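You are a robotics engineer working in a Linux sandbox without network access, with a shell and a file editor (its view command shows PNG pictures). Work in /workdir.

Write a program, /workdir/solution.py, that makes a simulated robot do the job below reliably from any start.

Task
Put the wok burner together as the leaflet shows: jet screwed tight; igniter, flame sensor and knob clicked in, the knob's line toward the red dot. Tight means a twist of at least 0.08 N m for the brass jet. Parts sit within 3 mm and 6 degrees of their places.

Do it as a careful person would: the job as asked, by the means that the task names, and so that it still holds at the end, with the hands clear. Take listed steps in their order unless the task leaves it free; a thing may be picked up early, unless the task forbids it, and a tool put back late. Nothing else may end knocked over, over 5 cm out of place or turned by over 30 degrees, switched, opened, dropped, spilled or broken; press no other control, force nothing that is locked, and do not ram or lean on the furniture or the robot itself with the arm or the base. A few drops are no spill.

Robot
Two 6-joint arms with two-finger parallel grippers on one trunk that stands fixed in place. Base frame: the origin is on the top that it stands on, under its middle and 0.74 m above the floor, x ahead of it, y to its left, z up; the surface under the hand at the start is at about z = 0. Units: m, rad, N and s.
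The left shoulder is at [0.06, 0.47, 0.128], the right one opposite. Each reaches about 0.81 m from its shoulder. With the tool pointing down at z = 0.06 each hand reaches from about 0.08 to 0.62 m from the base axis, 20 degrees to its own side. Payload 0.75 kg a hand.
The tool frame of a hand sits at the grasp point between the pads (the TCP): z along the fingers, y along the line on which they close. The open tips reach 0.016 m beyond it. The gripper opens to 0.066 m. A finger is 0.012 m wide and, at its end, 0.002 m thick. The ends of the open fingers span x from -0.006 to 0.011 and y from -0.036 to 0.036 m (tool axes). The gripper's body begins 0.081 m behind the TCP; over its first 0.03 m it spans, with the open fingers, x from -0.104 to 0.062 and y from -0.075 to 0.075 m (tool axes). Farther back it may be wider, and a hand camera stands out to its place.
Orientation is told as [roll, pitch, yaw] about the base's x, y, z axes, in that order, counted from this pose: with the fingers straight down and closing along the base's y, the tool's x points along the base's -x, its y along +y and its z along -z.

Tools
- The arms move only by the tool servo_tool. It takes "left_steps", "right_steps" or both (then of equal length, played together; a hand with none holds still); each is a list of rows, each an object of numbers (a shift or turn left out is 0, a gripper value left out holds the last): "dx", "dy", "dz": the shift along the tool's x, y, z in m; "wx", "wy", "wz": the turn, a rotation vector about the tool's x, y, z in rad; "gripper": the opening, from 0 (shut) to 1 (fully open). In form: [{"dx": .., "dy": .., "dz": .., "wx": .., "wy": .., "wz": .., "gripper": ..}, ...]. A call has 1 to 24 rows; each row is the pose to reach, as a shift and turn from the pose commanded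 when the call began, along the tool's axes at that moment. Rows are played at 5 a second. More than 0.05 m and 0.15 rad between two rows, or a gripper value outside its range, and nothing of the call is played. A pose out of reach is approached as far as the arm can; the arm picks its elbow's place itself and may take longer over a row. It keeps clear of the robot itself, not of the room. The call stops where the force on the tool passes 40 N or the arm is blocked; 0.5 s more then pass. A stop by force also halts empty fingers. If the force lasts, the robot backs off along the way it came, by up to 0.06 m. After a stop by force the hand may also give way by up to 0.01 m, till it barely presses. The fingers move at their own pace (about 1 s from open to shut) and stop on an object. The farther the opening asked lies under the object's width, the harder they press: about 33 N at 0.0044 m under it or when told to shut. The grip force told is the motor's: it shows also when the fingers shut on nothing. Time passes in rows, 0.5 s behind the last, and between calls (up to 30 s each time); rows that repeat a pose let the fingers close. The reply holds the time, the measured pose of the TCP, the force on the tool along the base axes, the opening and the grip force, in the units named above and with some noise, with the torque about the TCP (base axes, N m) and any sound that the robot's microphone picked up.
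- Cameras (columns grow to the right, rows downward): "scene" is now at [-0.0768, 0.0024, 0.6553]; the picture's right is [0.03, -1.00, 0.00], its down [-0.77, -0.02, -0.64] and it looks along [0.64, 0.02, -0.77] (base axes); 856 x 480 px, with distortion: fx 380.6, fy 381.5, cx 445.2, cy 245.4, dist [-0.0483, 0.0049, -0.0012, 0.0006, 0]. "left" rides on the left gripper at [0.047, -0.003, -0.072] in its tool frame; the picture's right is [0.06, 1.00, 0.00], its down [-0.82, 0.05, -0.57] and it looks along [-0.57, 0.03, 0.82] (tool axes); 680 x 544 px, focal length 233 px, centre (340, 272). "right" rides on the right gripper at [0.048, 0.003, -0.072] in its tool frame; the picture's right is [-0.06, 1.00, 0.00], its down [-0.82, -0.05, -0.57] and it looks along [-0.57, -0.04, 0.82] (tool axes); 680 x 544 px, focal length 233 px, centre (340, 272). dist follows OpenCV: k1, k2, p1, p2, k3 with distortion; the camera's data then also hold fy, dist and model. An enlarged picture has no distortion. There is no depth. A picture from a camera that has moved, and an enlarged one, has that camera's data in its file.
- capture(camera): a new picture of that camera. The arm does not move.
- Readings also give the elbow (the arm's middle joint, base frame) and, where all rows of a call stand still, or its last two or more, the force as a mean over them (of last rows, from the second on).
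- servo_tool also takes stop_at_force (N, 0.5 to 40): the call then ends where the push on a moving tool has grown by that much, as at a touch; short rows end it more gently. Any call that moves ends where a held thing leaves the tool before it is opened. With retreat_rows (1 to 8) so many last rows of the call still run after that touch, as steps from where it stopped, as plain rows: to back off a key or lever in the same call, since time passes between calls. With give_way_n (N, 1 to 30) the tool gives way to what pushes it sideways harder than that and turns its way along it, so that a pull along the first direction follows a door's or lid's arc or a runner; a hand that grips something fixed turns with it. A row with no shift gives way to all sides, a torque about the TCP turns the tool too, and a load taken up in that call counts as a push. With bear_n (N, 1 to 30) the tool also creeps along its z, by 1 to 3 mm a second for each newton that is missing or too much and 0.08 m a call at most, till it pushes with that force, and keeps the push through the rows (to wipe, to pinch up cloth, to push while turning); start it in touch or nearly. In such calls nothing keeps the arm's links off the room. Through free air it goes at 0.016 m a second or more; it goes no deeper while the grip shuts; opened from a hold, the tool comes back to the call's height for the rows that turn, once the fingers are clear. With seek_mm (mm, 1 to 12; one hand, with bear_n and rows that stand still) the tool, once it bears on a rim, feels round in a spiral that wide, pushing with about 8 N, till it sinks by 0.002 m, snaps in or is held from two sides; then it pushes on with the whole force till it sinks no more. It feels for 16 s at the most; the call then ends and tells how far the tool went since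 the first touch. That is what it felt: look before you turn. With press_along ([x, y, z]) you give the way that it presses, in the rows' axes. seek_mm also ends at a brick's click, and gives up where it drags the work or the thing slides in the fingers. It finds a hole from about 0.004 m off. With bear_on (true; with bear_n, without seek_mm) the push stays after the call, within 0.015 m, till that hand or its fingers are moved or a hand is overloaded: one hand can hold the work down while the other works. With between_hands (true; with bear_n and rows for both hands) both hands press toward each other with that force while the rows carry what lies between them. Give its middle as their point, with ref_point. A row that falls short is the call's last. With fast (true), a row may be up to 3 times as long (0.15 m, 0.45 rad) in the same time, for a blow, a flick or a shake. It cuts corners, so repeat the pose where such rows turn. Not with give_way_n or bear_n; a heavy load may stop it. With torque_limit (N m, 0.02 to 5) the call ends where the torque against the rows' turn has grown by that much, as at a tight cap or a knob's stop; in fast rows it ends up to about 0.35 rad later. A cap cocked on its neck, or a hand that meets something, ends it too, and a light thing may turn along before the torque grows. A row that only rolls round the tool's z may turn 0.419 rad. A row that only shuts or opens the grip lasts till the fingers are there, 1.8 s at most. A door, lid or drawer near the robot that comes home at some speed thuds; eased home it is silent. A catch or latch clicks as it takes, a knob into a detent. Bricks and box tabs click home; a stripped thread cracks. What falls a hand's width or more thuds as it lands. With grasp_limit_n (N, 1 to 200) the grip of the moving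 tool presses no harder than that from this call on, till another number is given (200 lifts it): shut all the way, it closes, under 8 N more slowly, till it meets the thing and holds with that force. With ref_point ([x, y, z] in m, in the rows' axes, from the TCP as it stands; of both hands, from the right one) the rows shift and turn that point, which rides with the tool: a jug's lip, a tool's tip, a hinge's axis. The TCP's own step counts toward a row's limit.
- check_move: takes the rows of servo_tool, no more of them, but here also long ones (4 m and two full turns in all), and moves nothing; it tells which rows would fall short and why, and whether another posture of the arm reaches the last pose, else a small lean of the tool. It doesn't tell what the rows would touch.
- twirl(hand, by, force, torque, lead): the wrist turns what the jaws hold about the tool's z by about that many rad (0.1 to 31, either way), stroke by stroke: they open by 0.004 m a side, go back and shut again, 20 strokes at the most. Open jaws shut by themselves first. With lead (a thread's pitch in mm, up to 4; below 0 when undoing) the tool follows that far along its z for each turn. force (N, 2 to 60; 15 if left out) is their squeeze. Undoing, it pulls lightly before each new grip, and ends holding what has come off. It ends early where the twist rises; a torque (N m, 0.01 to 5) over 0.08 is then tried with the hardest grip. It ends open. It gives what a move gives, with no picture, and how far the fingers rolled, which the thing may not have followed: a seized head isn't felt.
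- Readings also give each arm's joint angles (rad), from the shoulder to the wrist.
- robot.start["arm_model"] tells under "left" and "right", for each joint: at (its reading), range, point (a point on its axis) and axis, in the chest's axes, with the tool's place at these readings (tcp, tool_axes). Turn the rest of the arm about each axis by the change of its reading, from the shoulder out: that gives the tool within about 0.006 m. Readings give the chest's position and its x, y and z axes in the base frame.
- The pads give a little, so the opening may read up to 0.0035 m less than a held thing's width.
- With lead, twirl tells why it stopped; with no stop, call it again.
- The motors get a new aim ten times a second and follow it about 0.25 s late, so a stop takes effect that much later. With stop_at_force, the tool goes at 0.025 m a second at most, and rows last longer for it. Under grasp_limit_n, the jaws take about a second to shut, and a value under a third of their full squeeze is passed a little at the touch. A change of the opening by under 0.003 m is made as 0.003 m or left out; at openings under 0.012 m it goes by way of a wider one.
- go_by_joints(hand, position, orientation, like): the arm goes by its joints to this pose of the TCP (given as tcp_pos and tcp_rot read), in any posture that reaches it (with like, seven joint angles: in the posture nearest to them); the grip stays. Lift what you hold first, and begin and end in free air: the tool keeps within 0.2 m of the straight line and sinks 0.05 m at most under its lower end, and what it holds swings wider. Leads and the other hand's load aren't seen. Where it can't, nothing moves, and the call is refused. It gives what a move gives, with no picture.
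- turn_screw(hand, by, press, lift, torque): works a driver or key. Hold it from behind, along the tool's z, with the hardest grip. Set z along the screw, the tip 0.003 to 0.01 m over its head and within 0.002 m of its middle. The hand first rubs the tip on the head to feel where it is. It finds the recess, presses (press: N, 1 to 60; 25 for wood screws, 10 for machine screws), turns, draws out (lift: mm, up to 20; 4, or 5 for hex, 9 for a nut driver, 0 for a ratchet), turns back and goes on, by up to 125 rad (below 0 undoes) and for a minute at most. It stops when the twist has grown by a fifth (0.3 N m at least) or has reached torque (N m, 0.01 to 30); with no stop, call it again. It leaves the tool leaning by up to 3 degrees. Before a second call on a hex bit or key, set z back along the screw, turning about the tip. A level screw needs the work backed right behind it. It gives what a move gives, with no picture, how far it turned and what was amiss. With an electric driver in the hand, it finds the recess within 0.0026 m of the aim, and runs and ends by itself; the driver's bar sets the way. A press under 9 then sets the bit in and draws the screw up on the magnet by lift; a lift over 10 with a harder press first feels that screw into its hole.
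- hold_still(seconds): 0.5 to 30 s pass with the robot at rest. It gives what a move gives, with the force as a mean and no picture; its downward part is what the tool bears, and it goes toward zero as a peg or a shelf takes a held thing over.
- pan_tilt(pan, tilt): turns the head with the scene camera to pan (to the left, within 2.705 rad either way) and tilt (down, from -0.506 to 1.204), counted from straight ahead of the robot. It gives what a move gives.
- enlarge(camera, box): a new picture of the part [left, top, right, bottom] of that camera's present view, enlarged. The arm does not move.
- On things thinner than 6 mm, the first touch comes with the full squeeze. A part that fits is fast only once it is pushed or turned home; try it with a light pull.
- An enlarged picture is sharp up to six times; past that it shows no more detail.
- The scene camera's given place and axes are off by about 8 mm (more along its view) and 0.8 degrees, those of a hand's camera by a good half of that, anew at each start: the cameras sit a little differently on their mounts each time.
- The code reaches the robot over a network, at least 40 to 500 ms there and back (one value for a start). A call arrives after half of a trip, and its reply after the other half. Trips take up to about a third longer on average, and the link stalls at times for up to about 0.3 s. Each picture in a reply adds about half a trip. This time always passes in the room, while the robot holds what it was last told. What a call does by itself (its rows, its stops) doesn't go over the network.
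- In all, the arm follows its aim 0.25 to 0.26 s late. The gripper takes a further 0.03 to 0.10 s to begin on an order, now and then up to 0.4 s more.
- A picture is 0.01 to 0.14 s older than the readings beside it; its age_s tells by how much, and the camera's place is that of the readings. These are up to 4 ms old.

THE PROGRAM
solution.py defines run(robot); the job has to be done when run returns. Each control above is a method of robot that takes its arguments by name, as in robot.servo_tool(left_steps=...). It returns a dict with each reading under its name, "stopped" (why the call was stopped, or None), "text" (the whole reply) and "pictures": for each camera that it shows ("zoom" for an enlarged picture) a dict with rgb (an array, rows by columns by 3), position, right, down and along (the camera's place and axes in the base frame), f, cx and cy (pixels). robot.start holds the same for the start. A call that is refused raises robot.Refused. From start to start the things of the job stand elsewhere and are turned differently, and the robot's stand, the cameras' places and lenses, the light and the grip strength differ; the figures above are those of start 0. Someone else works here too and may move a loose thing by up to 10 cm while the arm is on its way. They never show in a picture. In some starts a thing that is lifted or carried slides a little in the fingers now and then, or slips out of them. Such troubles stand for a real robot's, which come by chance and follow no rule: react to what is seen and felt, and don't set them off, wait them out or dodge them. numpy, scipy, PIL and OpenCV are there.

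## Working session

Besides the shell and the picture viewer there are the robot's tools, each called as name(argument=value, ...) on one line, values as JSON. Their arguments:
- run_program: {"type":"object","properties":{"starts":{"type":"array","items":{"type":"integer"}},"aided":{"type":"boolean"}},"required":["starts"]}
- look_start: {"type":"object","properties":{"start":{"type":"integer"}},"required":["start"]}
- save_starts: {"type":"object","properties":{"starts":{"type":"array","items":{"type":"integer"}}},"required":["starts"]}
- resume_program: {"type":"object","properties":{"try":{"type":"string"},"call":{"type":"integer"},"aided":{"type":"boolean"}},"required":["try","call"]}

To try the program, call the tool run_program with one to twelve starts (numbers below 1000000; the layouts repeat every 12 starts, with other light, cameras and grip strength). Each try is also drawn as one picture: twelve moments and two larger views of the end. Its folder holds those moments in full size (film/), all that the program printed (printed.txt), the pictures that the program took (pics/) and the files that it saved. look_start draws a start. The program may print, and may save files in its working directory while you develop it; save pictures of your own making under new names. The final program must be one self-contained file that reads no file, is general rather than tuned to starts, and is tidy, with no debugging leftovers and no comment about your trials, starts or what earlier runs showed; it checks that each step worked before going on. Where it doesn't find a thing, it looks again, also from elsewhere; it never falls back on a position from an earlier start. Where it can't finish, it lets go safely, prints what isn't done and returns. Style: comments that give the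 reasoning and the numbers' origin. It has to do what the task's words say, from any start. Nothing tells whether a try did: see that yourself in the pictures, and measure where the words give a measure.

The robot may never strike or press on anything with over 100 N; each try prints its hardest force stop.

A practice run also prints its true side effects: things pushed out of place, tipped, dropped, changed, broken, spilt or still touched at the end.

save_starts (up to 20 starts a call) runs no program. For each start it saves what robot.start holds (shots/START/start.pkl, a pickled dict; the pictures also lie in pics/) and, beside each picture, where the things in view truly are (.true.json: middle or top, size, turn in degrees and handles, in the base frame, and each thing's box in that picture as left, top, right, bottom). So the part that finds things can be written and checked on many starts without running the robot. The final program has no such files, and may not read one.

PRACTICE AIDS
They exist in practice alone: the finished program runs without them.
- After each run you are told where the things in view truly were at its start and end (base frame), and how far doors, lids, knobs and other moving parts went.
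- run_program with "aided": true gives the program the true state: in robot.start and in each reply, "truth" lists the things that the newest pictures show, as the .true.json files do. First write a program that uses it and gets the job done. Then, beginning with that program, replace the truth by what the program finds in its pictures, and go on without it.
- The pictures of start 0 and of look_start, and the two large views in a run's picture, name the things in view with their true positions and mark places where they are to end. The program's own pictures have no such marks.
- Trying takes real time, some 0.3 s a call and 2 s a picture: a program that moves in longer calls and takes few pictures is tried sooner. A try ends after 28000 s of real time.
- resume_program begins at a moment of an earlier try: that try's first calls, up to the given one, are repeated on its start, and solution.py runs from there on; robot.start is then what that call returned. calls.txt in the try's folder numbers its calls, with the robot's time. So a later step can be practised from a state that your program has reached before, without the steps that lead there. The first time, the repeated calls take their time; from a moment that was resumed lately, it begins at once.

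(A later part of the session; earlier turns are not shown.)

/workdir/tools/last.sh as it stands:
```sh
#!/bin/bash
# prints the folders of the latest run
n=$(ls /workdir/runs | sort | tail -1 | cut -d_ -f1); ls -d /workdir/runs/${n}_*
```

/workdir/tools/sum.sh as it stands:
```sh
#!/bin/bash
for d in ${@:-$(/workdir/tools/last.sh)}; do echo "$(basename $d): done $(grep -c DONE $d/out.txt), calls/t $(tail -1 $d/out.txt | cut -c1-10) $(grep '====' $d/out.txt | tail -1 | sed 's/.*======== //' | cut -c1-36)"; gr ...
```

run_program(starts=[132,133,134,135,136,137,138,139,140,141,142,143], aided=true)

```text
start 132: the program ran to its end; ended at 98 s after 82 calls; force stops 0; side effects: none; picture: runs/023_start132/film.png
truly, at the start (base frame, m): grey mixing tube middle [0.274, 0.262, 0.019], turned -40.0 degrees; grey burner head middle [0.428, 0.256, 0.018], turned -93.0 degrees; large brass flame ring middle [0.423, 0.433, 0.013], turned 141.0 degrees; black cover ring middle [0.249, 0.425, 0.012], turned 109.0 degrees; small brass crown middle [0.303, -0.154, 0.015], turned -93.0 degrees; black centre disc middle [0.299, -0.239, 0.013], turned -93.0 degrees; black pan support arm middle [0.433, -0.15, 0.045], turned -3.0 degrees; black pan support arm middle [0.431, -0.21, 0.045], turned -3.0 degrees; black pan support arm middle [0.428, -0.27, 0.045], turned -3.0 degrees; black pan support arm middle [0.425, -0.33, 0.045], turned -3.0 degrees; green bezel middle [0.3, -0.329, 0.017], turned -93.0 degrees; brass jet middle [0.201, -0.178, 0.015], turned -89.0 degrees; white igniter middle [0.247, -0.155, 0.012], turned -96.0 degrees; copper flame sensor middle [0.18, -0.39, 0.004], turned -96.0 degrees; black control knob middle [0.135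, -0.27, 0.005], turned 133.0 degrees; steel burner base middle [0.347, 0.044, 0.038], turned -93.0 degrees
truly, at the end (base frame, m): grey mixing tube middle [0.274, 0.262, 0.019], turned -40.0 degrees; grey burner head middle [0.428, 0.256, 0.018], turned -93.0 degrees; large brass flame ring middle [0.423, 0.433, 0.013], turned 141.0 degrees; black cover ring middle [0.249, 0.425, 0.012], turned 109.0 degrees; small brass crown middle [0.303, -0.154, 0.015], turned -93.0 degrees; black centre disc middle [0.299, -0.239, 0.013], turned -93.0 degrees; black pan support arm middle [0.433, -0.15, 0.045], turned -3.0 degrees; black pan support arm middle [0.431, -0.21, 0.045], turned -3.0 degrees; black pan support arm middle [0.428, -0.27, 0.045], turned -3.0 degrees; black pan support arm middle [0.425, -0.33, 0.045], turned -3.0 degrees; green bezel middle [0.3, -0.329, 0.017], turned -93.0 degrees; brass jet middle [0.201, -0.178, 0.015], turned -89.0 degrees; white igniter middle [0.247, -0.155, 0.012], turned -96.0 degrees; copper flame sensor middle [0.18, -0.39, 0.004], turned -96.0 degrees; black control knob middle [0.135, -0.27, 0.005], turned 133.0 degrees
the jet is nowhere to be seen; trying again
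the jet is nowhere to be seen; trying again
the jet is nowhere to be seen; trying again
the jet is nowhere to be seen; trying again
the jet is nowhere to be seen; trying again

start 133: the program ran to its end; ended at 241 s after 108 calls; force stops 0; side effects: none; picture: runs/023_start133/film.png
truly, at the start (base frame, m): grey mixing tube middle [0.161, 0.212, 0.017], turned 65.0 degrees; grey burner head middle [0.421, 0.197, 0.021], turned -88.0 degrees; large brass flame ring middle [0.371, 0.375, 0.016], turned 107.0 degrees; black cover ring middle [0.222, 0.336, 0.015], turned 82.0 degrees; small brass crown middle [0.334, -0.199, 0.018], turned 172.0 degrees; black centre disc middle [0.371, -0.3, 0.016], turned 41.0 degrees; black pan support arm middle [0.462, -0.207, 0.048], turned 2.0 degrees; black pan support arm middle [0.464, -0.267, 0.048], turned 2.0 degrees; black pan support arm middle [0.466, -0.327, 0.048], turned 2.0 degrees; black pan support arm middle [0.469, -0.387, 0.048], turned 2.0 degrees; green bezel middle [0.344, -0.397, 0.02], turned -88.0 degrees; brass jet middle [0.164, -0.091, 0.006], turned -74.0 degrees; white igniter middle [0.327, -0.443, 0.015], turned 12.0 degrees; copper flame sensor middle [0.18, -0.323, 0.003], turned 136.0 degrees; black control knob middle [0.268, -0.467, 0.015], turned 96.0 degrees; steel burner base middle [0.359, -0.021, 0.041], turned -88.0 degrees
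truly, at the end (base frame, m): grey mixing tube middle [0.161, 0.212, 0.017], turned 65.0 degrees; grey burner head middle [0.421, 0.197, 0.021], turned -88.0 degrees; large brass flame ring middle [0.371, 0.375, 0.016], turned 107.0 degrees; black cover ring middle [0.222, 0.336, 0.015], turned 82.0 degrees; small brass crown middle [0.334, -0.199, 0.018], turned 172.0 degrees; black centre disc middle [0.371, -0.3, 0.016], turned 41.0 degrees; black pan support arm middle [0.462, -0.207, 0.048], turned 2.0 degrees; black pan support arm middle [0.464, -0.267, 0.048], turned 2.0 degrees; black pan support arm middle [0.466, -0.327, 0.048], turned 2.0 degrees; black pan support arm middle [0.469, -0.387, 0.048], turned 2.0 degrees; green bezel middle [0.344, -0.397, 0.02], turned -88.0 degrees; brass jet middle [0.164, -0.091, 0.006], turned -74.0 degrees; white igniter middle [0.327, -0.443, 0.015], turned 12.0 degrees; copper flame sensor middle [0.18, -0.323, 0.003], turned 136.0 degrees; black control knob middle [0.268, -0.467, 0.015], turned 96.0 degrees
the jet is not where it was seen; trying again
the jet is not where it was seen; trying again
the jet is not where it was seen; trying again
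no hand can bring the jet to its place; trying again
no hand can bring the jet to its place; trying again

start 134: the program ran to its end; ended at 126 s after 82 calls; force stops 0; side effects: none; picture: runs/023_start134/film.png
truly, at the start (base frame, m): grey mixing tube middle [0.267, 0.302, 0.024], turned 159.0 degrees; grey burner head middle [0.425, 0.302, 0.023], turned -89.0 degrees; large brass flame ring middle [0.489, 0.467, 0.018], turned -153.0 degrees; black cover ring middle [0.266, 0.454, 0.017], turned -52.0 degrees; small brass crown middle [0.329, -0.115, 0.02], turned -89.0 degrees; black centre disc middle [0.348, -0.189, 0.018], turned -51.0 degrees; black pan support arm middle [0.459, -0.102, 0.05], turned 1.0 degrees; black pan support arm middle [0.46, -0.162, 0.05], turned 1.0 degrees; black pan support arm middle [0.462, -0.222, 0.05], turned 1.0 degrees; black pan support arm middle [0.463, -0.282, 0.05], turned 1.0 degrees; green bezel middle [0.338, -0.29, 0.022], turned -89.0 degrees; brass jet middle [0.155, -0.137, 0.008], turned 17.0 degrees; white igniter middle [0.17, -0.135, 0.005], turned 0.0 degrees; copper flame sensor middle [0.175, -0.347, 0.005], turned 48.0 degrees; black control knob middle [0.206, -0.276, 0.022], turned 116.0 degrees; steel burner base middle [0.36, 0.086, 0.043], turned -89.0 degrees
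truly, at the end (base frame, m): grey mixing tube middle [0.267, 0.302, 0.024], turned 159.0 degrees; grey burner head middle [0.425, 0.302, 0.023], turned -89.0 degrees; large brass flame ring middle [0.489, 0.467, 0.018], turned -153.0 degrees; black cover ring middle [0.266, 0.454, 0.017], turned -52.0 degrees; small brass crown middle [0.329, -0.115, 0.02], turned -89.0 degrees; black centre disc middle [0.348, -0.189, 0.018], turned -51.0 degrees; black pan support arm middle [0.459, -0.102, 0.05], turned 1.0 degrees; black pan support arm middle [0.46, -0.162, 0.05], turned 1.0 degrees; black pan support arm middle [0.462, -0.222, 0.05], turned 1.0 degrees; black pan support arm middle [0.463, -0.282, 0.05], turned 1.0 degrees; green bezel middle [0.338, -0.29, 0.022], turned -89.0 degrees; brass jet middle [0.155, -0.137, 0.008], turned 17.0 degrees; white igniter middle [0.17, -0.135, 0.005], turned 0.0 degrees; copper flame sensor middle [0.175, -0.347, 0.005], turned 48.0 degrees; black control knob middle [0.206, -0.276, 0.022], turned 116.0 degrees
the jet is nowhere to be seen; trying again
the jet is nowhere to be seen; trying again
the jet is nowhere to be seen; trying again
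the jet is nowhere to be seen; trying again
the jet is nowhere to be seen; trying again

start 135: the program ran to its end; ended at 106 s after 82 calls; force stops 0; side effects: none; picture: runs/023_start135/film.png
truly, at the start (base frame, m): grey mixing tube middle [0.125, 0.181, 0.013], turned -59.0 degrees; grey burner head middle [0.389, 0.187, 0.024], turned -161.0 degrees; large brass flame ring middle [0.373, 0.344, 0.019], turned -2.0 degrees; black cover ring middle [0.171, 0.301, 0.018], turned 17.0 degrees; small brass crown middle [0.52, -0.441, 0.021], turned 125.0 degrees; black centre disc middle [0.374, -0.334, 0.019], turned -151.0 degrees; black pan support arm middle [0.457, -0.207, 0.051], turned 5.0 degrees; black pan support arm middle [0.462, -0.267, 0.051], turned 5.0 degrees; black pan support arm middle [0.467, -0.327, 0.051], turned 5.0 degrees; black pan support arm middle [0.472, -0.387, 0.051], turned 5.0 degrees; green bezel middle [0.348, -0.403, 0.023], turned -85.0 degrees; brass jet middle [0.161, -0.27, 0.009], turned -174.0 degrees; white igniter middle [0.2, -0.22, 0.018], turned -46.0 degrees; copper flame sensor middle [0.304, -0.418, 0.019], turned -177.0 degrees; black control knob middle [0.273, -0.328, 0.023], turned -160.0 degrees; steel burner base middle [0.345, -0.026, 0.044], turned -85.0 degrees
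truly, at the end (base frame, m): grey mixing tube middle [0.125, 0.181, 0.013], turned -59.0 degrees; grey burner head middle [0.389, 0.187, 0.024], turned -161.0 degrees; large brass flame ring middle [0.373, 0.344, 0.019], turned -2.0 degrees; black cover ring middle [0.171, 0.301, 0.018], turned 17.0 degrees; small brass crown middle [0.52, -0.441, 0.021], turned 125.0 degrees; black centre disc middle [0.374, -0.334, 0.019], turned -151.0 degrees; black pan support arm middle [0.457, -0.207, 0.051], turned 5.0 degrees; black pan support arm middle [0.462, -0.267, 0.051], turned 5.0 degrees; black pan support arm middle [0.467, -0.327, 0.051], turned 5.0 degrees; black pan support arm middle [0.472, -0.387, 0.051], turned 5.0 degrees; green bezel middle [0.348, -0.403, 0.023], turned -85.0 degrees; brass jet middle [0.161, -0.27, 0.009], turned -174.0 degrees; white igniter middle [0.2, -0.22, 0.018], turned -46.0 degrees; copper flame sensor middle [0.304, -0.418, 0.019], turned -177.0 degrees; black control knob middle [0.273, -0.328, 0.023], turned -160.0 degrees
the jet is nowhere to be seen; trying again
the jet is nowhere to be seen; trying again
the jet is nowhere to be seen; trying again
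the jet is nowhere to be seen; trying again
the jet is nowhere to be seen; trying again

start 136: the program ran to its end; ended at 176 s after 76 calls; force stops 5, the hardest at 54 N; side effects: none; picture: runs/023_start136/film.png
truly, at the start (base frame, m): grey mixing tube middle [0.252, 0.313, 0.016], turned 97.0 degrees; grey burner head middle [0.473, 0.225, 0.014], turned -97.0 degrees; large brass flame ring middle [0.59, 0.39, 0.007], turned 46.0 degrees; black cover ring middle [0.355, 0.432, 0.009], turned -103.0 degrees; small brass crown middle [0.3, -0.42, 0.007], turned 40.0 degrees; black centre disc middle [0.309, -0.259, 0.009], turned -97.0 degrees; black pan support arm middle [0.449, -0.18, 0.042], turned -7.0 degrees; black pan support arm middle [0.442, -0.24, 0.042], turned -7.0 degrees; black pan support arm middle [0.435, -0.299, 0.042], turned -7.0 degrees; black pan support arm middle [0.428, -0.359, 0.042], turned -7.0 degrees; green bezel middle [0.303, -0.349, 0.013], turned -97.0 degrees; brass jet middle [0.264, -0.214, 0.011], turned -154.0 degrees; white igniter middle [0.208, -0.139, 0.009], turned -3.0 degrees; copper flame sensor middle [0.186, -0.249, 0.009], turned 55.0 degrees; black control knob middle [0.139, -0.349, 0.002], turned 35.0 degrees; steel burner base middle [0.377, 0.02, 0.035], turned -97.0 degrees
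truly, at the end (base frame, m): grey mixing tube middle [0.252, 0.313, 0.016], turned 97.0 degrees; grey burner head middle [0.473, 0.225, 0.014], turned -97.0 degrees; large brass flame ring middle [0.59, 0.39, 0.007], turned 46.0 degrees; black cover ring middle [0.355, 0.432, 0.009], turned -103.0 degrees; small brass crown middle [0.3, -0.42, 0.007], turned 40.0 degrees; black centre disc middle [0.309, -0.259, 0.009], turned -97.0 degrees; black pan support arm middle [0.449, -0.18, 0.042], turned -7.0 degrees; black pan support arm middle [0.442, -0.24, 0.042], turned -7.0 degrees; black pan support arm middle [0.435, -0.299, 0.042], turned -7.0 degrees; black pan support arm middle [0.428, -0.359, 0.042], turned -7.0 degrees; green bezel middle [0.303, -0.349, 0.013], turned -97.0 degrees; brass jet middle [0.264, -0.214, 0.011], turned -154.0 degrees; white igniter middle [0.208, -0.139, 0.009], turned -3.0 degrees; copper flame sensor middle [0.186, -0.249, 0.009], turned 55.0 degrees; black control knob middle [0.139, -0.349, 0.002], turned 35.0 degrees; leaflet middle [0.585, -0.885, 0.124], turned -97.0 degrees
the right arm was stopped in row 5 (right hand): the force on the tool passed its limit at 41 N (the readings are from after the stop); the commanded pose is now the measured one; trying again
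the right arm was stopped in row 7 (right hand): the force on the tool passed its limit at 47 N (the readings are from after the stop); the commanded pose is now the measured one; trying again
the right arm was stopped in row 6 (right hand): the force on the tool passed its limit at 50 N (the readings are from after the stop); the commanded pose is now the measured one; trying again
the right arm was stopped in row 4 (right hand): the force on the tool passed its limit at 40 N (the readings are from after the stop); the commanded pose is now the measured one; trying again
the right arm was stopped in row 6 (right hand): the force on the tool passed its limit at 54 N (the readings are from after the stop); the commanded pose is now the measured one; trying again

start 137: the program ran to its end; ended at 117 s after 82 calls; force stops 0; side effects: none; picture: runs/023_start137/film.png
truly, at the start (base frame, m): grey mixing tube middle [0.237, 0.244, 0.017], turned 160.0 degrees; grey burner head middle [0.507, 0.25, 0.016], turned -84.0 degrees; large brass flame ring middle [0.456, 0.452, 0.01], turned -3.0 degrees; black cover ring middle [0.244, 0.378, 0.01], turned -12.0 degrees; small brass crown middle [0.336, -0.152, 0.013], turned -92.0 degrees; black centre disc middle [0.346, -0.259, 0.011], turned 132.0 degrees; black pan support arm middle [0.466, -0.148, 0.043], turned -2.0 degrees; black pan support arm middle [0.463, -0.208, 0.043], turned -2.0 degrees; black pan support arm middle [0.461, -0.268, 0.043], turned -2.0 degrees; black pan support arm middle [0.458, -0.328, 0.043], turned -2.0 degrees; green bezel middle [0.333, -0.327, 0.014], turned -92.0 degrees; brass jet middle [0.188, -0.072, 0.0], turned 153.0 degrees; white igniter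 middle [0.166, -0.148, -0.002], turned 30.0 degrees; copper flame sensor middle [0.184, -0.387, -0.002], turned -14.0 degrees; black control knob middle [0.144, -0.329, 0.003], turned 5.0 degrees; steel burner base middle [0.378, 0.046, 0.036], turned -92.0 degrees
truly, at the end (base frame, m): grey mixing tube middle [0.237, 0.244, 0.017], turned 160.0 degrees; grey burner head middle [0.507, 0.25, 0.016], turned -84.0 degrees; large brass flame ring middle [0.456, 0.452, 0.01], turned -3.0 degrees; black cover ring middle [0.244, 0.378, 0.01], turned -12.0 degrees; small brass crown middle [0.336, -0.152, 0.013], turned -92.0 degrees; black centre disc middle [0.346, -0.259, 0.011], turned 132.0 degrees; black pan support arm middle [0.466, -0.148, 0.043], turned -2.0 degrees; black pan support arm middle [0.463, -0.208, 0.043], turned -2.0 degrees; black pan support arm middle [0.461, -0.268, 0.043], turned -2.0 degrees; black pan support arm middle [0.458, -0.328, 0.043], turned -2.0 degrees; green bezel middle [0.333, -0.327, 0.014], turned -92.0 degrees; brass jet middle [0.188, -0.072, 0.0], turned 153.0 degrees; white igniter middle [0.166, -0.148, -0.002], turned 30.0 degrees; copper flame sensor middle [0.184, -0.387, -0.002], turned -14.0 degrees; black control knob middle [0.144, -0.329, 0.003], turned 5.0 degrees
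the jet is nowhere to be seen; trying again
the jet is nowhere to be seen; trying again
the jet is nowhere to be seen; trying again
the jet is nowhere to be seen; trying again
the jet is nowhere to be seen; trying again

start 138: the program ran to its end; ended at 137 s after 82 calls; force stops 0; side effects: none; picture: runs/023_start138/film.png
truly, at the start (base frame, m): grey mixing tube middle [0.143, 0.23, 0.013], turned 108.0 degrees; grey burner head middle [0.343, 0.323, 0.024], turned -1.0 degrees; large brass flame ring middle [0.508, 0.477, 0.018], turned -125.0 degrees; black cover ring middle [0.306, 0.531, 0.017], turned -164.0 degrees; small brass crown middle [0.328, -0.102, 0.021], turned -89.0 degrees; black centre disc middle [0.379, -0.17, 0.019], turned 30.0 degrees; black pan support arm middle [0.457, -0.09, 0.051], turned 1.0 degrees; black pan support arm middle [0.458, -0.15, 0.051], turned 1.0 degrees; black pan support arm middle [0.459, -0.21, 0.051], turned 1.0 degrees; black pan support arm middle [0.46, -0.27, 0.051], turned 1.0 degrees; green bezel middle [0.335, -0.277, 0.022], turned -89.0 degrees; brass jet middle [0.178, 0.012, 0.008], turned -158.0 degrees; white igniter middle [0.276, -0.177, 0.018], turned -70.0 degrees; copper flame sensor middle [0.18, -0.233, 0.006], turned 129.0 degrees; black control knob middle [0.156, -0.321, 0.011], turned -116.0 degrees; steel burner base middle [0.359, 0.098, 0.044], turned -89.0 degrees
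truly, at the end (base frame, m): grey mixing tube middle [0.143, 0.23, 0.013], turned 108.0 degrees; grey burner head middle [0.343, 0.323, 0.024], turned -1.0 degrees; large brass flame ring middle [0.508, 0.477, 0.018], turned -125.0 degrees; black cover ring middle [0.306, 0.531, 0.017], turned -164.0 degrees; small brass crown middle [0.328, -0.102, 0.021], turned -89.0 degrees; black centre disc middle [0.379, -0.17, 0.019], turned 30.0 degrees; black pan support arm middle [0.457, -0.09, 0.051], turned 1.0 degrees; black pan support arm middle [0.458, -0.15, 0.051], turned 1.0 degrees; black pan support arm middle [0.459, -0.21, 0.051], turned 1.0 degrees; black pan support arm middle [0.46, -0.27, 0.051], turned 1.0 degrees; green bezel middle [0.335, -0.277, 0.022], turned -89.0 degrees; brass jet middle [0.178, 0.012, 0.008], turned -158.0 degrees; white igniter middle [0.276, -0.177, 0.018], turned -70.0 degrees; copper flame sensor middle [0.18, -0.233, 0.006], turned 129.0 degrees; black control knob middle [0.156, -0.321, 0.011], turned -116.0 degrees; steel burner base middle [0.359, 0.098, 0.044], turned -89.0 degrees
the jet is nowhere to be seen; trying again
the jet is nowhere to be seen; trying again
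the jet is nowhere to be seen; trying again
the jet is nowhere to be seen; trying again
the jet is nowhere to be seen; trying again

start 139: the program ran to its end; ended at 160 s after 82 calls; force stops 0; side effects: none; picture: runs/023_start139/film.png
truly, at the start (base frame, m): grey mixing tube middle [0.174, 0.269, 0.007], turned -121.0 degrees; grey burner head middle [0.447, 0.259, 0.018], turned -96.0 degrees; large brass flame ring middle [0.475, 0.446, 0.012], turned 164.0 degrees; black cover ring middle [0.298, 0.418, 0.012], turned 139.0 degrees; small brass crown middle [0.352, -0.369, 0.015], turned 149.0 degrees; black centre disc middle [0.295, -0.169, 0.013], turned -172.0 degrees; black pan support arm middle [0.432, -0.147, 0.045], turned -6.0 degrees; black pan support arm middle [0.426, -0.207, 0.045], turned -6.0 degrees; black pan support arm middle [0.42, -0.266, 0.045], turned -6.0 degrees; black pan support arm middle [0.414, -0.326, 0.045], turned -6.0 degrees; green bezel middle [0.289, -0.319, 0.016], turned -96.0 degrees; brass jet middle [0.148, -0.121, 0.002], turned 115.0 degrees; white igniter middle [0.272, -0.229, 0.012], turned 5.0 degrees; copper flame sensor middle [0.174, -0.278, 0.012], turned 139.0 degrees; black control knob middle [0.134, -0.221, 0.005], turned 69.0 degrees; steel burner base middle [0.355, 0.052, 0.038], turned -96.0 degrees
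truly, at the end (base frame, m): grey mixing tube middle [0.174, 0.269, 0.007], turned -121.0 degrees; grey burner head middle [0.447, 0.259, 0.018], turned -96.0 degrees; large brass flame ring middle [0.475, 0.446, 0.012], turned 164.0 degrees; black cover ring middle [0.298, 0.418, 0.012], turned 139.0 degrees; small brass crown middle [0.352, -0.369, 0.015], turned 149.0 degrees; black centre disc middle [0.295, -0.169, 0.013], turned -172.0 degrees; black pan support arm middle [0.432, -0.147, 0.045], turned -6.0 degrees; black pan support arm middle [0.426, -0.207, 0.045], turned -6.0 degrees; black pan support arm middle [0.42, -0.266, 0.045], turned -6.0 degrees; black pan support arm middle [0.414, -0.326, 0.045], turned -6.0 degrees; green bezel middle [0.289, -0.319, 0.016], turned -96.0 degrees; brass jet middle [0.148, -0.121, 0.002], turned 115.0 degrees; white igniter middle [0.272, -0.229, 0.012], turned 5.0 degrees; copper flame sensor middle [0.174, -0.278, 0.012], turned 139.0 degrees; black control knob middle [0.134, -0.221, 0.005], turned 69.0 degrees
the jet is nowhere to be seen; trying again
the jet is nowhere to be seen; trying again
the jet is nowhere to be seen; trying again
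the jet is nowhere to be seen; trying again
the jet is nowhere to be seen; trying again

start 140: the program ran to its end; ended at 82 s after 58 calls; force stops 0; side effects: none; picture: runs/023_start140/film.png
truly, at the start (base frame, m): grey mixing tube middle [0.143, 0.23, 0.01], turned 78.0 degrees; grey burner head middle [0.465, 0.279, 0.02], turned -6.0 degrees; large brass flame ring middle [0.528, 0.453, 0.013], turned 53.0 degrees; black cover ring middle [0.312, 0.399, 0.015], turned -65.0 degrees; small brass crown middle [0.333, -0.14, 0.018], turned -89.0 degrees; black centre disc middle [0.525, -0.379, 0.009], turned -67.0 degrees; black pan support arm middle [0.463, -0.128, 0.048], turned 1.0 degrees; black pan support arm middle [0.464, -0.188, 0.048], turned 1.0 degrees; black pan support arm middle [0.465, -0.248, 0.048], turned 1.0 degrees; black pan support arm middle [0.466, -0.308, 0.048], turned 1.0 degrees; green bezel middle [0.341, -0.315, 0.019], turned -89.0 degrees; brass jet middle [0.225, -0.184, 0.017], turned 39.0 degrees; white igniter middle [0.217, -0.121, 0.014], turned -41.0 degrees; copper flame sensor middle [0.158, -0.227, 0.003], turned 111.0 degrees; black control knob middle [0.178, -0.358, 0.008], turned -38.0 degrees; steel burner base middle [0.364, 0.061, 0.041], turned -89.0 degrees
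truly, at the end (base frame, m): grey mixing tube middle [0.143, 0.23, 0.01], turned 78.0 degrees; grey burner head middle [0.465, 0.279, 0.02], turned -6.0 degrees; large brass flame ring middle [0.528, 0.453, 0.013], turned 53.0 degrees; black cover ring middle [0.312, 0.399, 0.015], turned -65.0 degrees; small brass crown middle [0.333, -0.14, 0.018], turned -89.0 degrees; black centre disc middle [0.525, -0.379, 0.009], turned -67.0 degrees; black pan support arm middle [0.463, -0.128, 0.048], turned 1.0 degrees; black pan support arm middle [0.464, -0.188, 0.048], turned 1.0 degrees; black pan support arm middle [0.465, -0.248, 0.048], turned 1.0 degrees; black pan support arm middle [0.466, -0.308, 0.048], turned 1.0 degrees; green bezel middle [0.341, -0.315, 0.019], turned -89.0 degrees; brass jet middle [0.225, -0.184, 0.017], turned 39.0 degrees; white igniter middle [0.217, -0.121, 0.014], turned -41.0 degrees; copper flame sensor middle [0.158, -0.227, 0.003], turned 111.0 degrees; black control knob middle [0.178, -0.358, 0.008], turned -38.0 degrees
no hand can bring the jet to its place; trying again
no hand can bring the jet to its place; trying again
no hand can bring the jet to its place; trying again
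no hand can bring the jet to its place; trying again
no hand can bring the jet to its place; trying again

start 141: the program ran to its end; ended at 111 s after 82 calls; force stops 0; side effects: none; picture: runs/023_start141/film.png
truly, at the start (base frame, m): grey mixing tube middle [0.245, 0.158, 0.025], turned -122.0 degrees; grey burner head middle [0.441, 0.2, 0.023], turned -86.0 degrees; large brass flame ring middle [0.512, 0.383, 0.018], turned -59.0 degrees; black cover ring middle [0.225, 0.392, 0.018], turned 140.0 degrees; small brass crown middle [0.597, -0.366, 0.016], turned -174.0 degrees; black centre disc middle [0.413, -0.281, 0.018], turned 68.0 degrees; black pan support arm middle [0.495, -0.203, 0.051], turned 4.0 degrees; black pan support arm middle [0.499, -0.262, 0.051], turned 4.0 degrees; black pan support arm middle [0.504, -0.322, 0.051], turned 4.0 degrees; black pan support arm middle [0.508, -0.382, 0.051], turned 4.0 degrees; green bezel middle [0.384, -0.396, 0.022], turned -86.0 degrees; brass jet middle [0.238, -0.226, 0.02], turned 97.0 degrees; white igniter middle [0.185, -0.2, 0.006], turned 27.0 degrees; copper flame sensor middle [0.2, -0.401, 0.006], turned -142.0 degrees; black control knob middle [0.278, -0.457, 0.023], turned -72.0 degrees; steel burner base middle [0.386, -0.02, 0.044], turned -86.0 degrees
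truly, at the end (base frame, m): grey mixing tube middle [0.245, 0.158, 0.025], turned -122.0 degrees; grey burner head middle [0.441, 0.2, 0.023], turned -86.0 degrees; large brass flame ring middle [0.512, 0.383, 0.018], turned -59.0 degrees; black cover ring middle [0.225, 0.392, 0.018], turned 140.0 degrees; small brass crown middle [0.597, -0.366, 0.016], turned -174.0 degrees; black centre disc middle [0.413, -0.281, 0.018], turned 68.0 degrees; black pan support arm middle [0.495, -0.203, 0.051], turned 4.0 degrees; black pan support arm middle [0.499, -0.262, 0.051], turned 4.0 degrees; black pan support arm middle [0.504, -0.322, 0.051], turned 4.0 degrees; black pan support arm middle [0.508, -0.382, 0.051], turned 4.0 degrees; green bezel middle [0.384, -0.396, 0.022], turned -86.0 degrees; brass jet middle [0.238, -0.226, 0.02], turned 97.0 degrees; white igniter middle [0.185, -0.2, 0.006], turned 27.0 degrees; copper flame sensor middle [0.2, -0.401, 0.006], turned -142.0 degrees; black control knob middle [0.278, -0.457, 0.023], turned -72.0 degrees
the jet is nowhere to be seen; trying again
the jet is nowhere to be seen; trying again
the jet is nowhere to be seen; trying again
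the jet is nowhere to be seen; trying again
the jet is nowhere to be seen; trying again

start 142: the program ran to its end; ended at 140 s after 82 calls; force stops 0; side effects: none; picture: runs/023_start142/film.png
truly, at the start (base frame, m): grey mixing tube middle [0.22, 0.256, 0.019], turned -13.0 degrees; grey burner head middle [0.449, 0.295, 0.018], turned -92.0 degrees; large brass flame ring middle [0.497, 0.463, 0.013], turned 180.0 degrees; black cover ring middle [0.336, 0.485, 0.012], turned 33.0 degrees; small brass crown middle [0.328, -0.116, 0.015], turned -92.0 degrees; black centre disc middle [0.366, -0.202, 0.013], turned 148.0 degrees; black pan support arm middle [0.458, -0.111, 0.045], turned -2.0 degrees; black pan support arm middle [0.456, -0.171, 0.045], turned -2.0 degrees; black pan support arm middle [0.454, -0.231, 0.045], turned -2.0 degrees; black pan support arm middle [0.451, -0.291, 0.045], turned -2.0 degrees; green bezel middle [0.326, -0.291, 0.017], turned -92.0 degrees; brass jet middle [0.16, -0.088, 0.003], turned -130.0 degrees; white igniter middle [0.179, -0.18, 0.0], turned -68.0 degrees; copper flame sensor middle [0.209, -0.363, 0.0], turned -47.0 degrees; black control knob middle [0.163, -0.311, 0.005], turned 105.0 degrees; steel burner base middle [0.37, 0.083, 0.038], turned -92.0 degrees
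truly, at the end (base frame, m): grey mixing tube middle [0.22, 0.256, 0.019], turned -13.0 degrees; grey burner head middle [0.449, 0.295, 0.018], turned -92.0 degrees; large brass flame ring middle [0.497, 0.463, 0.013], turned 180.0 degrees; black cover ring middle [0.336, 0.485, 0.012], turned 33.0 degrees; small brass crown middle [0.328, -0.116, 0.015], turned -92.0 degrees; black centre disc middle [0.366, -0.202, 0.013], turned 148.0 degrees; black pan support arm middle [0.458, -0.111, 0.045], turned -2.0 degrees; black pan support arm middle [0.456, -0.171, 0.045], turned -2.0 degrees; black pan support arm middle [0.454, -0.231, 0.045], turned -2.0 degrees; black pan support arm middle [0.451, -0.291, 0.045], turned -2.0 degrees; green bezel middle [0.326, -0.291, 0.017], turned -92.0 degrees; brass jet middle [0.16, -0.088, 0.003], turned -130.0 degrees; white igniter middle [0.179, -0.18, 0.0], turned -68.0 degrees; copper flame sensor middle [0.209, -0.363, 0.0], turned -47.0 degrees; black control knob middle [0.163, -0.311, 0.005], turned 105.0 degrees
the jet is nowhere to be seen; trying again
the jet is nowhere to be seen; trying again
the jet is nowhere to be seen; trying again
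the jet is nowhere to be seen; trying again
the jet is nowhere to be seen; trying again

start 143: the program ran to its end; ended at 122 s after 88 calls; force stops 0; side effects: none; picture: runs/023_start143/film.png
truly, at the start (base frame, m): grey mixing tube middle [0.268, 0.142, 0.016], turned -45.0 degrees; grey burner head middle [0.389, 0.184, 0.014], turned -165.0 degrees; large brass flame ring middle [0.417, 0.337, 0.009], turned 180.0 degrees; black cover ring middle [0.265, 0.359, 0.009], turned 96.0 degrees; small brass crown middle [0.326, -0.237, 0.012], turned -86.0 degrees; black centre disc middle [0.561, -0.435, 0.0], turned 59.0 degrees; black pan support arm middle [0.455, -0.218, 0.042], turned 4.0 degrees; black pan support arm middle [0.459, -0.278, 0.042], turned 4.0 degrees; black pan support arm middle [0.463, -0.338, 0.042], turned 4.0 degrees; black pan support arm middle [0.467, -0.398, 0.042], turned 4.0 degrees; green bezel middle [0.343, -0.411, 0.013], turned -86.0 degrees; brass jet middle [0.205, -0.309, 0.011], turned 73.0 degrees; white igniter middle [0.212, -0.233, 0.009], turned -43.0 degrees; copper flame sensor middle [0.154, -0.372, -0.003], turned -178.0 degrees; black control knob middle [0.232, -0.47, 0.014], turned -76.0 degrees; steel burner base middle [0.346, -0.035, 0.035], turned -86.0 degrees
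truly, at the end (base frame, m): grey mixing tube middle [0.268, 0.142, 0.016], turned -45.0 degrees; grey burner head middle [0.389, 0.184, 0.014], turned -165.0 degrees; large brass flame ring middle [0.417, 0.337, 0.009], turned 180.0 degrees; black cover ring middle [0.265, 0.359, 0.009], turned 96.0 degrees; small brass crown middle [0.326, -0.237, 0.012], turned -86.0 degrees; black centre disc middle [0.561, -0.435, 0.0], turned 59.0 degrees; black pan support arm middle [0.455, -0.218, 0.042], turned 4.0 degrees; black pan support arm middle [0.459, -0.278, 0.042], turned 4.0 degrees; black pan support arm middle [0.463, -0.338, 0.042], turned 4.0 degrees; black pan support arm middle [0.467, -0.398, 0.042], turned 4.0 degrees; green bezel middle [0.343, -0.411, 0.013], turned -86.0 degrees; brass jet middle [0.205, -0.309, 0.011], turned 73.0 degrees; white igniter middle [0.212, -0.233, 0.009], turned -43.0 degrees; copper flame sensor middle [0.154, -0.372, -0.003], turned -178.0 degrees; black control knob middle [0.232, -0.47, 0.014], turned -76.0 degrees
the jet is not where it was seen; trying again
the jet is nowhere to be seen; trying again
the jet is nowhere to be seen; trying again
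the jet is nowhere to be seen; trying again
the jet is nowhere to be seen; trying again
```

```bash
cd /workdir; tools/sum.sh
```

```text
023_start132: done 0, calls/t   82    77 jet FAILED wall 211 0.04/62 0.09/127
  10     6 survey jet NONE; igniter ERR [501.4 -97.7 -11.8] tilt 127/90; flame sensor NONE; mixing tube ERR [448.9 371.4   1.2] tilt 90/0; burner head NONE; flame ring NO
  58    77 survey jet NONE; igniter ERR [501.4 -97.7 -11.8] tilt 127/90; flame sensor NONE; mixing tube ERR [448.9 371.4   1.2] tilt 90/0; burner head NONE; flame ring NO
  58    77 RECOVER Trouble: the jet is nowhere to be seen
  64    77 survey jet NONE; igniter ERR [501.4 -97.7 -11.8] tilt 127/90; flame sensor NONE; mixing tube ERR [448.9 371.4   1.2] tilt 90/0; burner head NONE; flame ring NO
  64    77 RECOVER Trouble: the jet is nowhere to be seen
  70    77 survey jet NONE; igniter ERR [501.4 -97.7 -11.8] tilt 127/90; flame sensor NONE; mixing tube ERR [448.9 371.4   1.2] tilt 90/0; burner head NONE; flame ring NO
  70    77 RECOVER Trouble: the jet is nowhere to be seen
  76    77 survey jet NONE; igniter ERR [501.4 -97.7 -11.8] tilt 127/90; flame sensor NONE; mixing tube ERR [448.9 371.4   1.2] tilt 90/0; burner head NONE; flame ring NO
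  76    77 RECOVER Trouble: the jet is nowhere to be seen
  82    77 survey jet NONE; igniter ERR [501.4 -97.7 -11.8] tilt 127/90; flame sensor NONE; mixing tube ERR [448.9 371.4   1.2] tilt 90/0; burner head NONE; flame ring NO
  82    77 RECOVER Trouble: the jet is nowhere to be seen
023_start133: done 0, calls/t  108   239 jet FAILED wall 450 0.18/112 0.33/41
  10     6 survey jet ERR [ 563.  -510.     0.5] tilt 7/180; igniter NONE; flame sensor ERR [577.4 -53.1  -0.1] tilt 91/90; mixing tube NONE; burner head NONE; flame ring
  58    82 survey jet ERR [ 589.2 -332.6    2.9] tilt 39/180; igniter ERR [236.4 299.2 -11.6] tilt 87/90; flame sensor ERR [577.4 -53.1  -0.1] tilt 91/90; mixing tube NON
  67   140 RECOVER Trouble: the jet is not where it was seen
  77   148 survey jet ERR [ 588.9 -329.4    3.1] tilt 38/180; igniter ERR [357.7 637.1  -9.4] tilt 107/90; flame sensor ERR [577.4 -53.1  -0.1] tilt 91/90; mixing tube ER
  84   188 RECOVER Trouble: the jet is not where it was seen
  94   197 survey jet ERR [ 588.9 -317.7    3. ] tilt 39/180; igniter ERR [357.7 637.1  -9.4] tilt 107/90; flame sensor ERR [577.4 -53.1  -0.1] tilt 91/90; mixing tube ER
  98   231 RECOVER Trouble: the jet is not where it was seen
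 108   239 survey jet ERR [548.4 686.4   3. ] tilt 48/180; igniter ERR [357.7 637.1  -9.4] tilt 107/90; flame sensor ERR [577.4 -53.1  -0.1] tilt 91/90; mixing tube ERR [
 108   239 RECOVER Trouble: no hand can bring the jet to its place
 108   239 RECOVER Trouble: no hand can bring the jet to its place
023_start134: done 0, calls/t   82    81 jet FAILED wall 342 0.19/67 0.19/144
  10     6 survey jet NONE; igniter ERR [513.2 428.5   2.3] tilt 105/90; flame sensor NONE; mixing tube ERR [ 380.3 -830.4   -4.5] tilt 50/0; burner head NONE; flame ring
  58    81 survey jet NONE; igniter ERR [513.2 428.5   2.3] tilt 105/90; flame sensor NONE; mixing tube ERR [ 380.3 -830.4   -4.5] tilt 50/0; burner head NONE; flame ring
  58    81 RECOVER Trouble: the jet is nowhere to be seen
  64    81 survey jet NONE; igniter ERR [513.2 428.5   2.3] tilt 105/90; flame sensor NONE; mixing tube ERR [ 380.3 -830.4   -4.5] tilt 50/0; burner head NONE; flame ring
  64    81 RECOVER Trouble: the jet is nowhere to be seen
  70    81 survey jet NONE; igniter ERR [513.2 428.5   2.3] tilt 105/90; flame sensor NONE; mixing tube ERR [ 380.3 -830.4   -4.5] tilt 50/0; burner head NONE; flame ring
  70    81 RECOVER Trouble: the jet is nowhere to be seen
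  76    81 survey jet NONE; igniter ERR [513.2 428.5   2.3] tilt 105/90; flame sensor NONE; mixing tube ERR [ 380.3 -830.4   -4.5] tilt 50/0; burner head NONE; flame ring
  76    81 RECOVER Trouble: the jet is nowhere to be seen
  82    81 survey jet NONE; igniter ERR [513.2 428.5   2.3] tilt 105/90; flame sensor NONE; mixing tube ERR [ 380.3 -830.4   -4.5] tilt 50/0; burner head NONE; flame ring
  82    81 RECOVER Trouble: the jet is nowhere to be seen
023_start135: done 0, calls/t   82    75 jet FAILED wall 286 0.24/81 0.46/236
  10     6 survey jet NONE; igniter ERR [451.8 433.7  -9.4] tilt 107/90; flame sensor NONE; mixing tube ERR [516.4 428.1  12.6] tilt 90/0; burner head NONE; flame ring NO
  58    75 survey jet NONE; igniter ERR [451.8 433.7  -9.4] tilt 107/90; flame sensor NONE; mixing tube ERR [516.4 428.1  12.6] tilt 90/0; burner head NONE; flame ring NO
  58    75 RECOVER Trouble: the jet is nowhere to be seen
  64    75 survey jet NONE; igniter ERR [451.8 433.7  -9.4] tilt 107/90; flame sensor NONE; mixing tube ERR [516.4 428.1  12.6] tilt 90/0; burner head NONE; flame ring NO
  64    75 RECOVER Trouble: the jet is nowhere to be seen
  70    75 survey jet NONE; igniter ERR [451.8 433.7  -9.4] tilt 107/90; flame sensor NONE; mixing tube ERR [516.4 428.1  12.6] tilt 90/0; burner head NONE; flame ring NO
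  70    75 RECOVER Trouble: the jet is nowhere to be seen
  76    75 survey jet NONE; igniter ERR [451.8 433.7  -9.4] tilt 107/90; flame sensor NONE; mixing tube ERR [516.4 428.1  12.6] tilt 90/0; burner head NONE; flame ring NO
  76    75 RECOVER Trouble: the jet is nowhere to be seen
  82    75 survey jet NONE; igniter ERR [451.8 433.7  -9.4] tilt 107/90; flame sensor NONE; mixing tube ERR [516.4 428.1  12.6] tilt 90/0; burner head NONE; flame ring NO
  82    75 RECOVER Trouble: the jet is nowhere to be seen
023_start136: done 0, calls/t   76   176 jet FAILED wall 370 0.32/177 0.30/18
  10     6 survey jet ERR [ 420.2 -421.6  -11.3] tilt 91/0; igniter NONE; flame sensor NONE; mixing tube NONE; burner head NONE; flame ring NONE; cover ring NONE; crown E
  58    80 survey jet ERR [ 419.8 -421.2  -11.1] tilt 89/0; igniter ERR [346.2 -88.3 -12. ] tilt 88/90; flame sensor NONE; mixing tube NONE; burner head NONE; flame ring 
  60   108 RECOVER Stopped: the right arm was stopped in row 5 (right hand): the force on the tool passed its limit at 41 N (the readings are from after the stop)
  64   126 RECOVER Stopped: the right arm was stopped in row 7 (right hand): the force on the tool passed its limit at 47 N (the readings are from after the stop)
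  68   144 RECOVER Stopped: the right arm was stopped in row 6 (right hand): the force on the tool passed its limit at 50 N (the readings are from after the stop)
  72   161 RECOVER Stopped: the right arm was stopped in row 4 (right hand): the force on the tool passed its limit at 40 N (the readings are from after the stop)
  76   176 RECOVER Stopped: the right arm was stopped in row 6 (right hand): the force on the tool passed its limit at 54 N (the readings are from after the stop)
023_start137: done 0, calls/t   82    77 jet FAILED wall 308 0.19/121 0.20/25
  10     6 survey jet NONE; igniter ERR [549.2 265.    2.7] tilt 72/90; flame sensor NONE; mixing tube NONE; burner head NONE; flame ring NONE; cover ring NONE; crown NON
  58    77 survey jet NONE; igniter ERR [549.2 265.    2.7] tilt 72/90; flame sensor NONE; mixing tube NONE; burner head NONE; flame ring NONE; cover ring NONE; crown NON
  58    77 RECOVER Trouble: the jet is nowhere to be seen
  64    77 survey jet NONE; igniter ERR [549.2 265.    2.7] tilt 72/90; flame sensor ERR [220.4 866.1   9.7] tilt 62/90; mixing tube NONE; burner head NONE; flame ring NO
  64    77 RECOVER Trouble: the jet is nowhere to be seen
  70    77 survey jet NONE; igniter ERR [549.2 265.    2.7] tilt 72/90; flame sensor NONE; mixing tube ERR [519.9 394.6   1.2] tilt 92/0; burner head NONE; flame ring NON
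  70    77 RECOVER Trouble: the jet is nowhere to be seen
  76    77 survey jet NONE; igniter ERR [549.2 265.    2.7] tilt 72/90; flame sensor NONE; mixing tube ERR [519.9 394.6   1.2] tilt 92/0; burner head NONE; flame ring NON
  76    77 RECOVER Trouble: the jet is nowhere to be seen
  82    77 survey jet NONE; igniter ERR [549.2 265.    2.7] tilt 72/90; flame sensor NONE; mixing tube ERR [519.9 394.6   1.2] tilt 92/0; burner head NONE; flame ring NON
  82    77 RECOVER Trouble: the jet is nowhere to be seen
023_start138: done 0, calls/t   82    96 jet FAILED wall 278 0.85/256 0.80/11
  10     7 survey jet NONE; igniter ERR [401.5 339.8 -11.7] tilt 85/90; flame sensor NONE; mixing tube ERR [551.6 457.6  12.9] tilt 90/0; burner head NONE; flame ring NON
  58    96 survey jet NONE; igniter ERR [401.5 339.8 -11.7] tilt 85/90; flame sensor ERR [577.3 870.    0.2] tilt 88/90; mixing tube ERR [551.6 457.6  12.9] tilt 90/0; bu
  58    96 RECOVER Trouble: the jet is nowhere to be seen
  64    96 survey jet NONE; igniter ERR [401.5 339.8 -11.7] tilt 85/90; flame sensor ERR [577.3 870.    0.2] tilt 88/90; mixing tube ERR [551.6 457.6  12.9] tilt 90/0; bu
  64    96 RECOVER Trouble: the jet is nowhere to be seen
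  70    96 survey jet NONE; igniter ERR [401.5 339.8 -11.7] tilt 85/90; flame sensor ERR [577.3 870.    0.2] tilt 88/90; mixing tube ERR [559.8 464.9  13. ] tilt 90/0; bu
  70    96 RECOVER Trouble: the jet is nowhere to be seen
  76    96 survey jet NONE; igniter ERR [401.5 339.8 -11.7] tilt 85/90; flame sensor ERR [577.3 870.    0.2] tilt 88/90; mixing tube ERR [563.8 468.6  13.2] tilt 90/0; bu
  76    96 RECOVER Trouble: the jet is nowhere to be seen
  82    96 survey jet NONE; igniter ERR [401.5 339.8 -11.7] tilt 85/90; flame sensor ERR [577.3 870.    0.2] tilt 88/90; mixing tube ERR [563.8 468.6  13.2] tilt 90/0; bu
  82    96 RECOVER Trouble: the jet is nowhere to be seen
023_start139: done 0, calls/t   82    85 jet FAILED wall 390 0.23/181 0.29/38
  10     6 survey jet NONE; igniter NONE; flame sensor NONE; mixing tube ERR [ 492.8 -876.8   -1. ] tilt 52/0; burner head NONE; cover ring NONE; crown NONE; centre disc 
  58    85 survey jet NONE; igniter NONE; flame sensor NONE; mixing tube ERR [ 410.5 -861.     8.4] tilt 51/0; burner head NONE; cover ring NONE; crown NONE; centre disc 
  58    85 RECOVER Trouble: the jet is nowhere to be seen
  64    85 survey jet NONE; igniter NONE; flame sensor NONE; mixing tube ERR [ 410.5 -861.     8.4] tilt 51/0; burner head NONE; cover ring NONE; crown NONE; centre disc 
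  64    85 RECOVER Trouble: the jet is nowhere to be seen
  70    85 survey jet NONE; igniter NONE; flame sensor NONE; mixing tube ERR [ 410.5 -861.     8.4] tilt 51/0; burner head NONE; cover ring NONE; crown NONE; centre disc 
  70    85 RECOVER Trouble: the jet is nowhere to be seen
  76    85 survey jet NONE; igniter NONE; flame sensor NONE; mixing tube ERR [ 410.5 -861.     8.4] tilt 51/0; burner head NONE; cover ring NONE; crown NONE; centre disc 
  76    85 RECOVER Trouble: the jet is nowhere to be seen
  82    85 survey jet NONE; igniter NONE; flame sensor NONE; mixing tube ERR [ 410.5 -861.     8.4] tilt 51/0; burner head NONE; cover ring NONE; crown NONE; centre disc 
  82    85 RECOVER Trouble: the jet is nowhere to be seen
023_start140: done 0, calls/t   58    80 jet FAILED wall 266 0.13/168 0.11/16
  10     6 survey jet ERR [469.4 575.6  -9.8] tilt 80/0; igniter ERR [467.1 482.9  -7.8] tilt 110/90; flame sensor NONE; mixing tube ERR [ 474.5 -789.     1. ] tilt 49/0;
  58    80 survey jet ERR [469.4 575.6  -9.8] tilt 80/0; igniter ERR [467.1 482.9  -7.8] tilt 110/90; flame sensor NONE; mixing tube ERR [ 474.5 -789.     1. ] tilt 49/0;
  58    80 RECOVER Trouble: no hand can bring the jet to its place
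  58    80 RECOVER Trouble: no hand can bring the jet to its place
  58    80 RECOVER Trouble: no hand can bring the jet to its place
  58    80 RECOVER Trouble: no hand can bring the jet to its place
  58    80 RECOVER Trouble: no hand can bring the jet to its place
023_start141: done 0, calls/t   82    81 jet FAILED wall 212 0.38/180 0.36/17
  10     6 survey jet NONE; igniter ERR [530.9 343.5   0.2] tilt 93/90; flame sensor NONE; mixing tube NONE; burner head NONE; flame ring NONE; cover ring NONE; crown NON
  58    81 survey jet NONE; igniter ERR [539.6 359.9   1.4] tilt 81/90; flame sensor NONE; mixing tube NONE; burner head NONE; flame ring NONE; cover ring NONE; crown NON
  58    81 RECOVER Trouble: the jet is nowhere to be seen
  64    81 survey jet NONE; igniter ERR [539.6 359.9   1.4] tilt 81/90; flame sensor NONE; mixing tube NONE; burner head NONE; flame ring NONE; cover ring NONE; crown NON
  64    81 RECOVER Trouble: the jet is nowhere to be seen
  70    81 survey jet NONE; igniter ERR [539.6 359.9   1.4] tilt 81/90; flame sensor NONE; mixing tube NONE; burner head NONE; flame ring NONE; cover ring NONE; crown NON
  70    81 RECOVER Trouble: the jet is nowhere to be seen
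  76    81 survey jet NONE; igniter ERR [539.6 359.9   1.4] tilt 81/90; flame sensor NONE; mixing tube NONE; burner head NONE; flame ring NONE; cover ring NONE; crown NON
  76    81 RECOVER Trouble: the jet is nowhere to be seen
  82    81 survey jet NONE; igniter ERR [539.6 359.9   1.4] tilt 81/90; flame sensor NONE; mixing tube NONE; burner head NONE; flame ring NONE; cover ring NONE; crown NON
  82    81 RECOVER Trouble: the jet is nowhere to be seen
023_start142: done 0, calls/t   82    90 jet FAILED wall 330 0.12/231 0.16/19
  10     6 survey jet NONE; igniter ERR [490.5 220.4   0.5] tilt 94/90; flame sensor NONE; mixing tube ERR [ 451.4 -803.6   -5.2] tilt 52/0; burner head NONE; cover ring 
  58    90 survey jet NONE; igniter NONE; flame sensor NONE; mixing tube ERR [ 451.4 -803.6   -5.2] tilt 52/0; burner head NONE; cover ring NONE; crown NONE; centre disc 
  58    90 RECOVER Trouble: the jet is nowhere to be seen
  64    90 survey jet NONE; igniter NONE; flame sensor NONE; mixing tube ERR [ 451.4 -803.6   -5.2] tilt 52/0; burner head NONE; cover ring NONE; crown NONE; centre disc 
  64    90 RECOVER Trouble: the jet is nowhere to be seen
  70    90 survey jet NONE; igniter ERR [517.7 489.1   2.4] tilt 105/90; flame sensor NONE; mixing tube ERR [ 451.4 -803.6   -5.2] tilt 52/0; burner head NONE; cover ring
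  70    90 RECOVER Trouble: the jet is nowhere to be seen
  76    90 survey jet NONE; igniter ERR [517.7 489.1   2.4] tilt 105/90; flame sensor NONE; mixing tube ERR [ 451.4 -803.6   -5.2] tilt 52/0; burner head NONE; cover ring
  76    90 RECOVER Trouble: the jet is nowhere to be seen
  82    90 survey jet NONE; igniter ERR [517.7 489.1   2.4] tilt 105/90; flame sensor NONE; mixing tube ERR [ 451.4 -803.6   -5.2] tilt 52/0; burner head NONE; cover ring
  82    90 RECOVER Trouble: the jet is nowhere to be seen
023_start143: done 0, calls/t   88    98 jet FAILED wall 289 0.33/171 0.18/17
  10     6 survey jet NONE; igniter NONE; flame sensor NONE; mixing tube ERR [381.8 456.5   1. ] tilt 90/0; burner head NONE; flame ring NONE; cover ring NONE; crown NONE
  58    72 survey jet ERR [523.  -55.  -11.9] tilt 145/0; igniter NONE; flame sensor NONE; mixing tube ERR [381.8 456.5   1. ] tilt 90/0; burner head NONE; flame ring NON
  60    91 RECOVER Trouble: the jet is not where it was seen
  70    98 survey jet NONE; igniter NONE; flame sensor NONE; mixing tube ERR [381.8 456.5   1. ] tilt 90/0; burner head NONE; flame ring NONE; cover ring NONE; crown NONE
  70    98 RECOVER Trouble: the jet is nowhere to be seen
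  76    98 survey jet NONE; igniter NONE; flame sensor NONE; mixing tube ERR [381.8 456.5   1. ] tilt 90/0; burner head NONE; flame ring NONE; cover ring NONE; crown NONE
  76    98 RECOVER Trouble: the jet is nowhere to be seen
  82    98 survey jet NONE; igniter NONE; flame sensor NONE; mixing tube ERR [381.8 456.5   1. ] tilt 90/0; burner head NONE; flame ring NONE; cover ring NONE; crown NONE
  82    98 RECOVER Trouble: the jet is nowhere to be seen
  88    98 survey jet NONE; igniter NONE; flame sensor NONE; mixing tube ERR [381.8 456.5   1. ] tilt 90/0; burner head NONE; flame ring NONE; cover ring NONE; crown NONE
  88    98 RECOVER Trouble: the jet is nowhere to be seen
```

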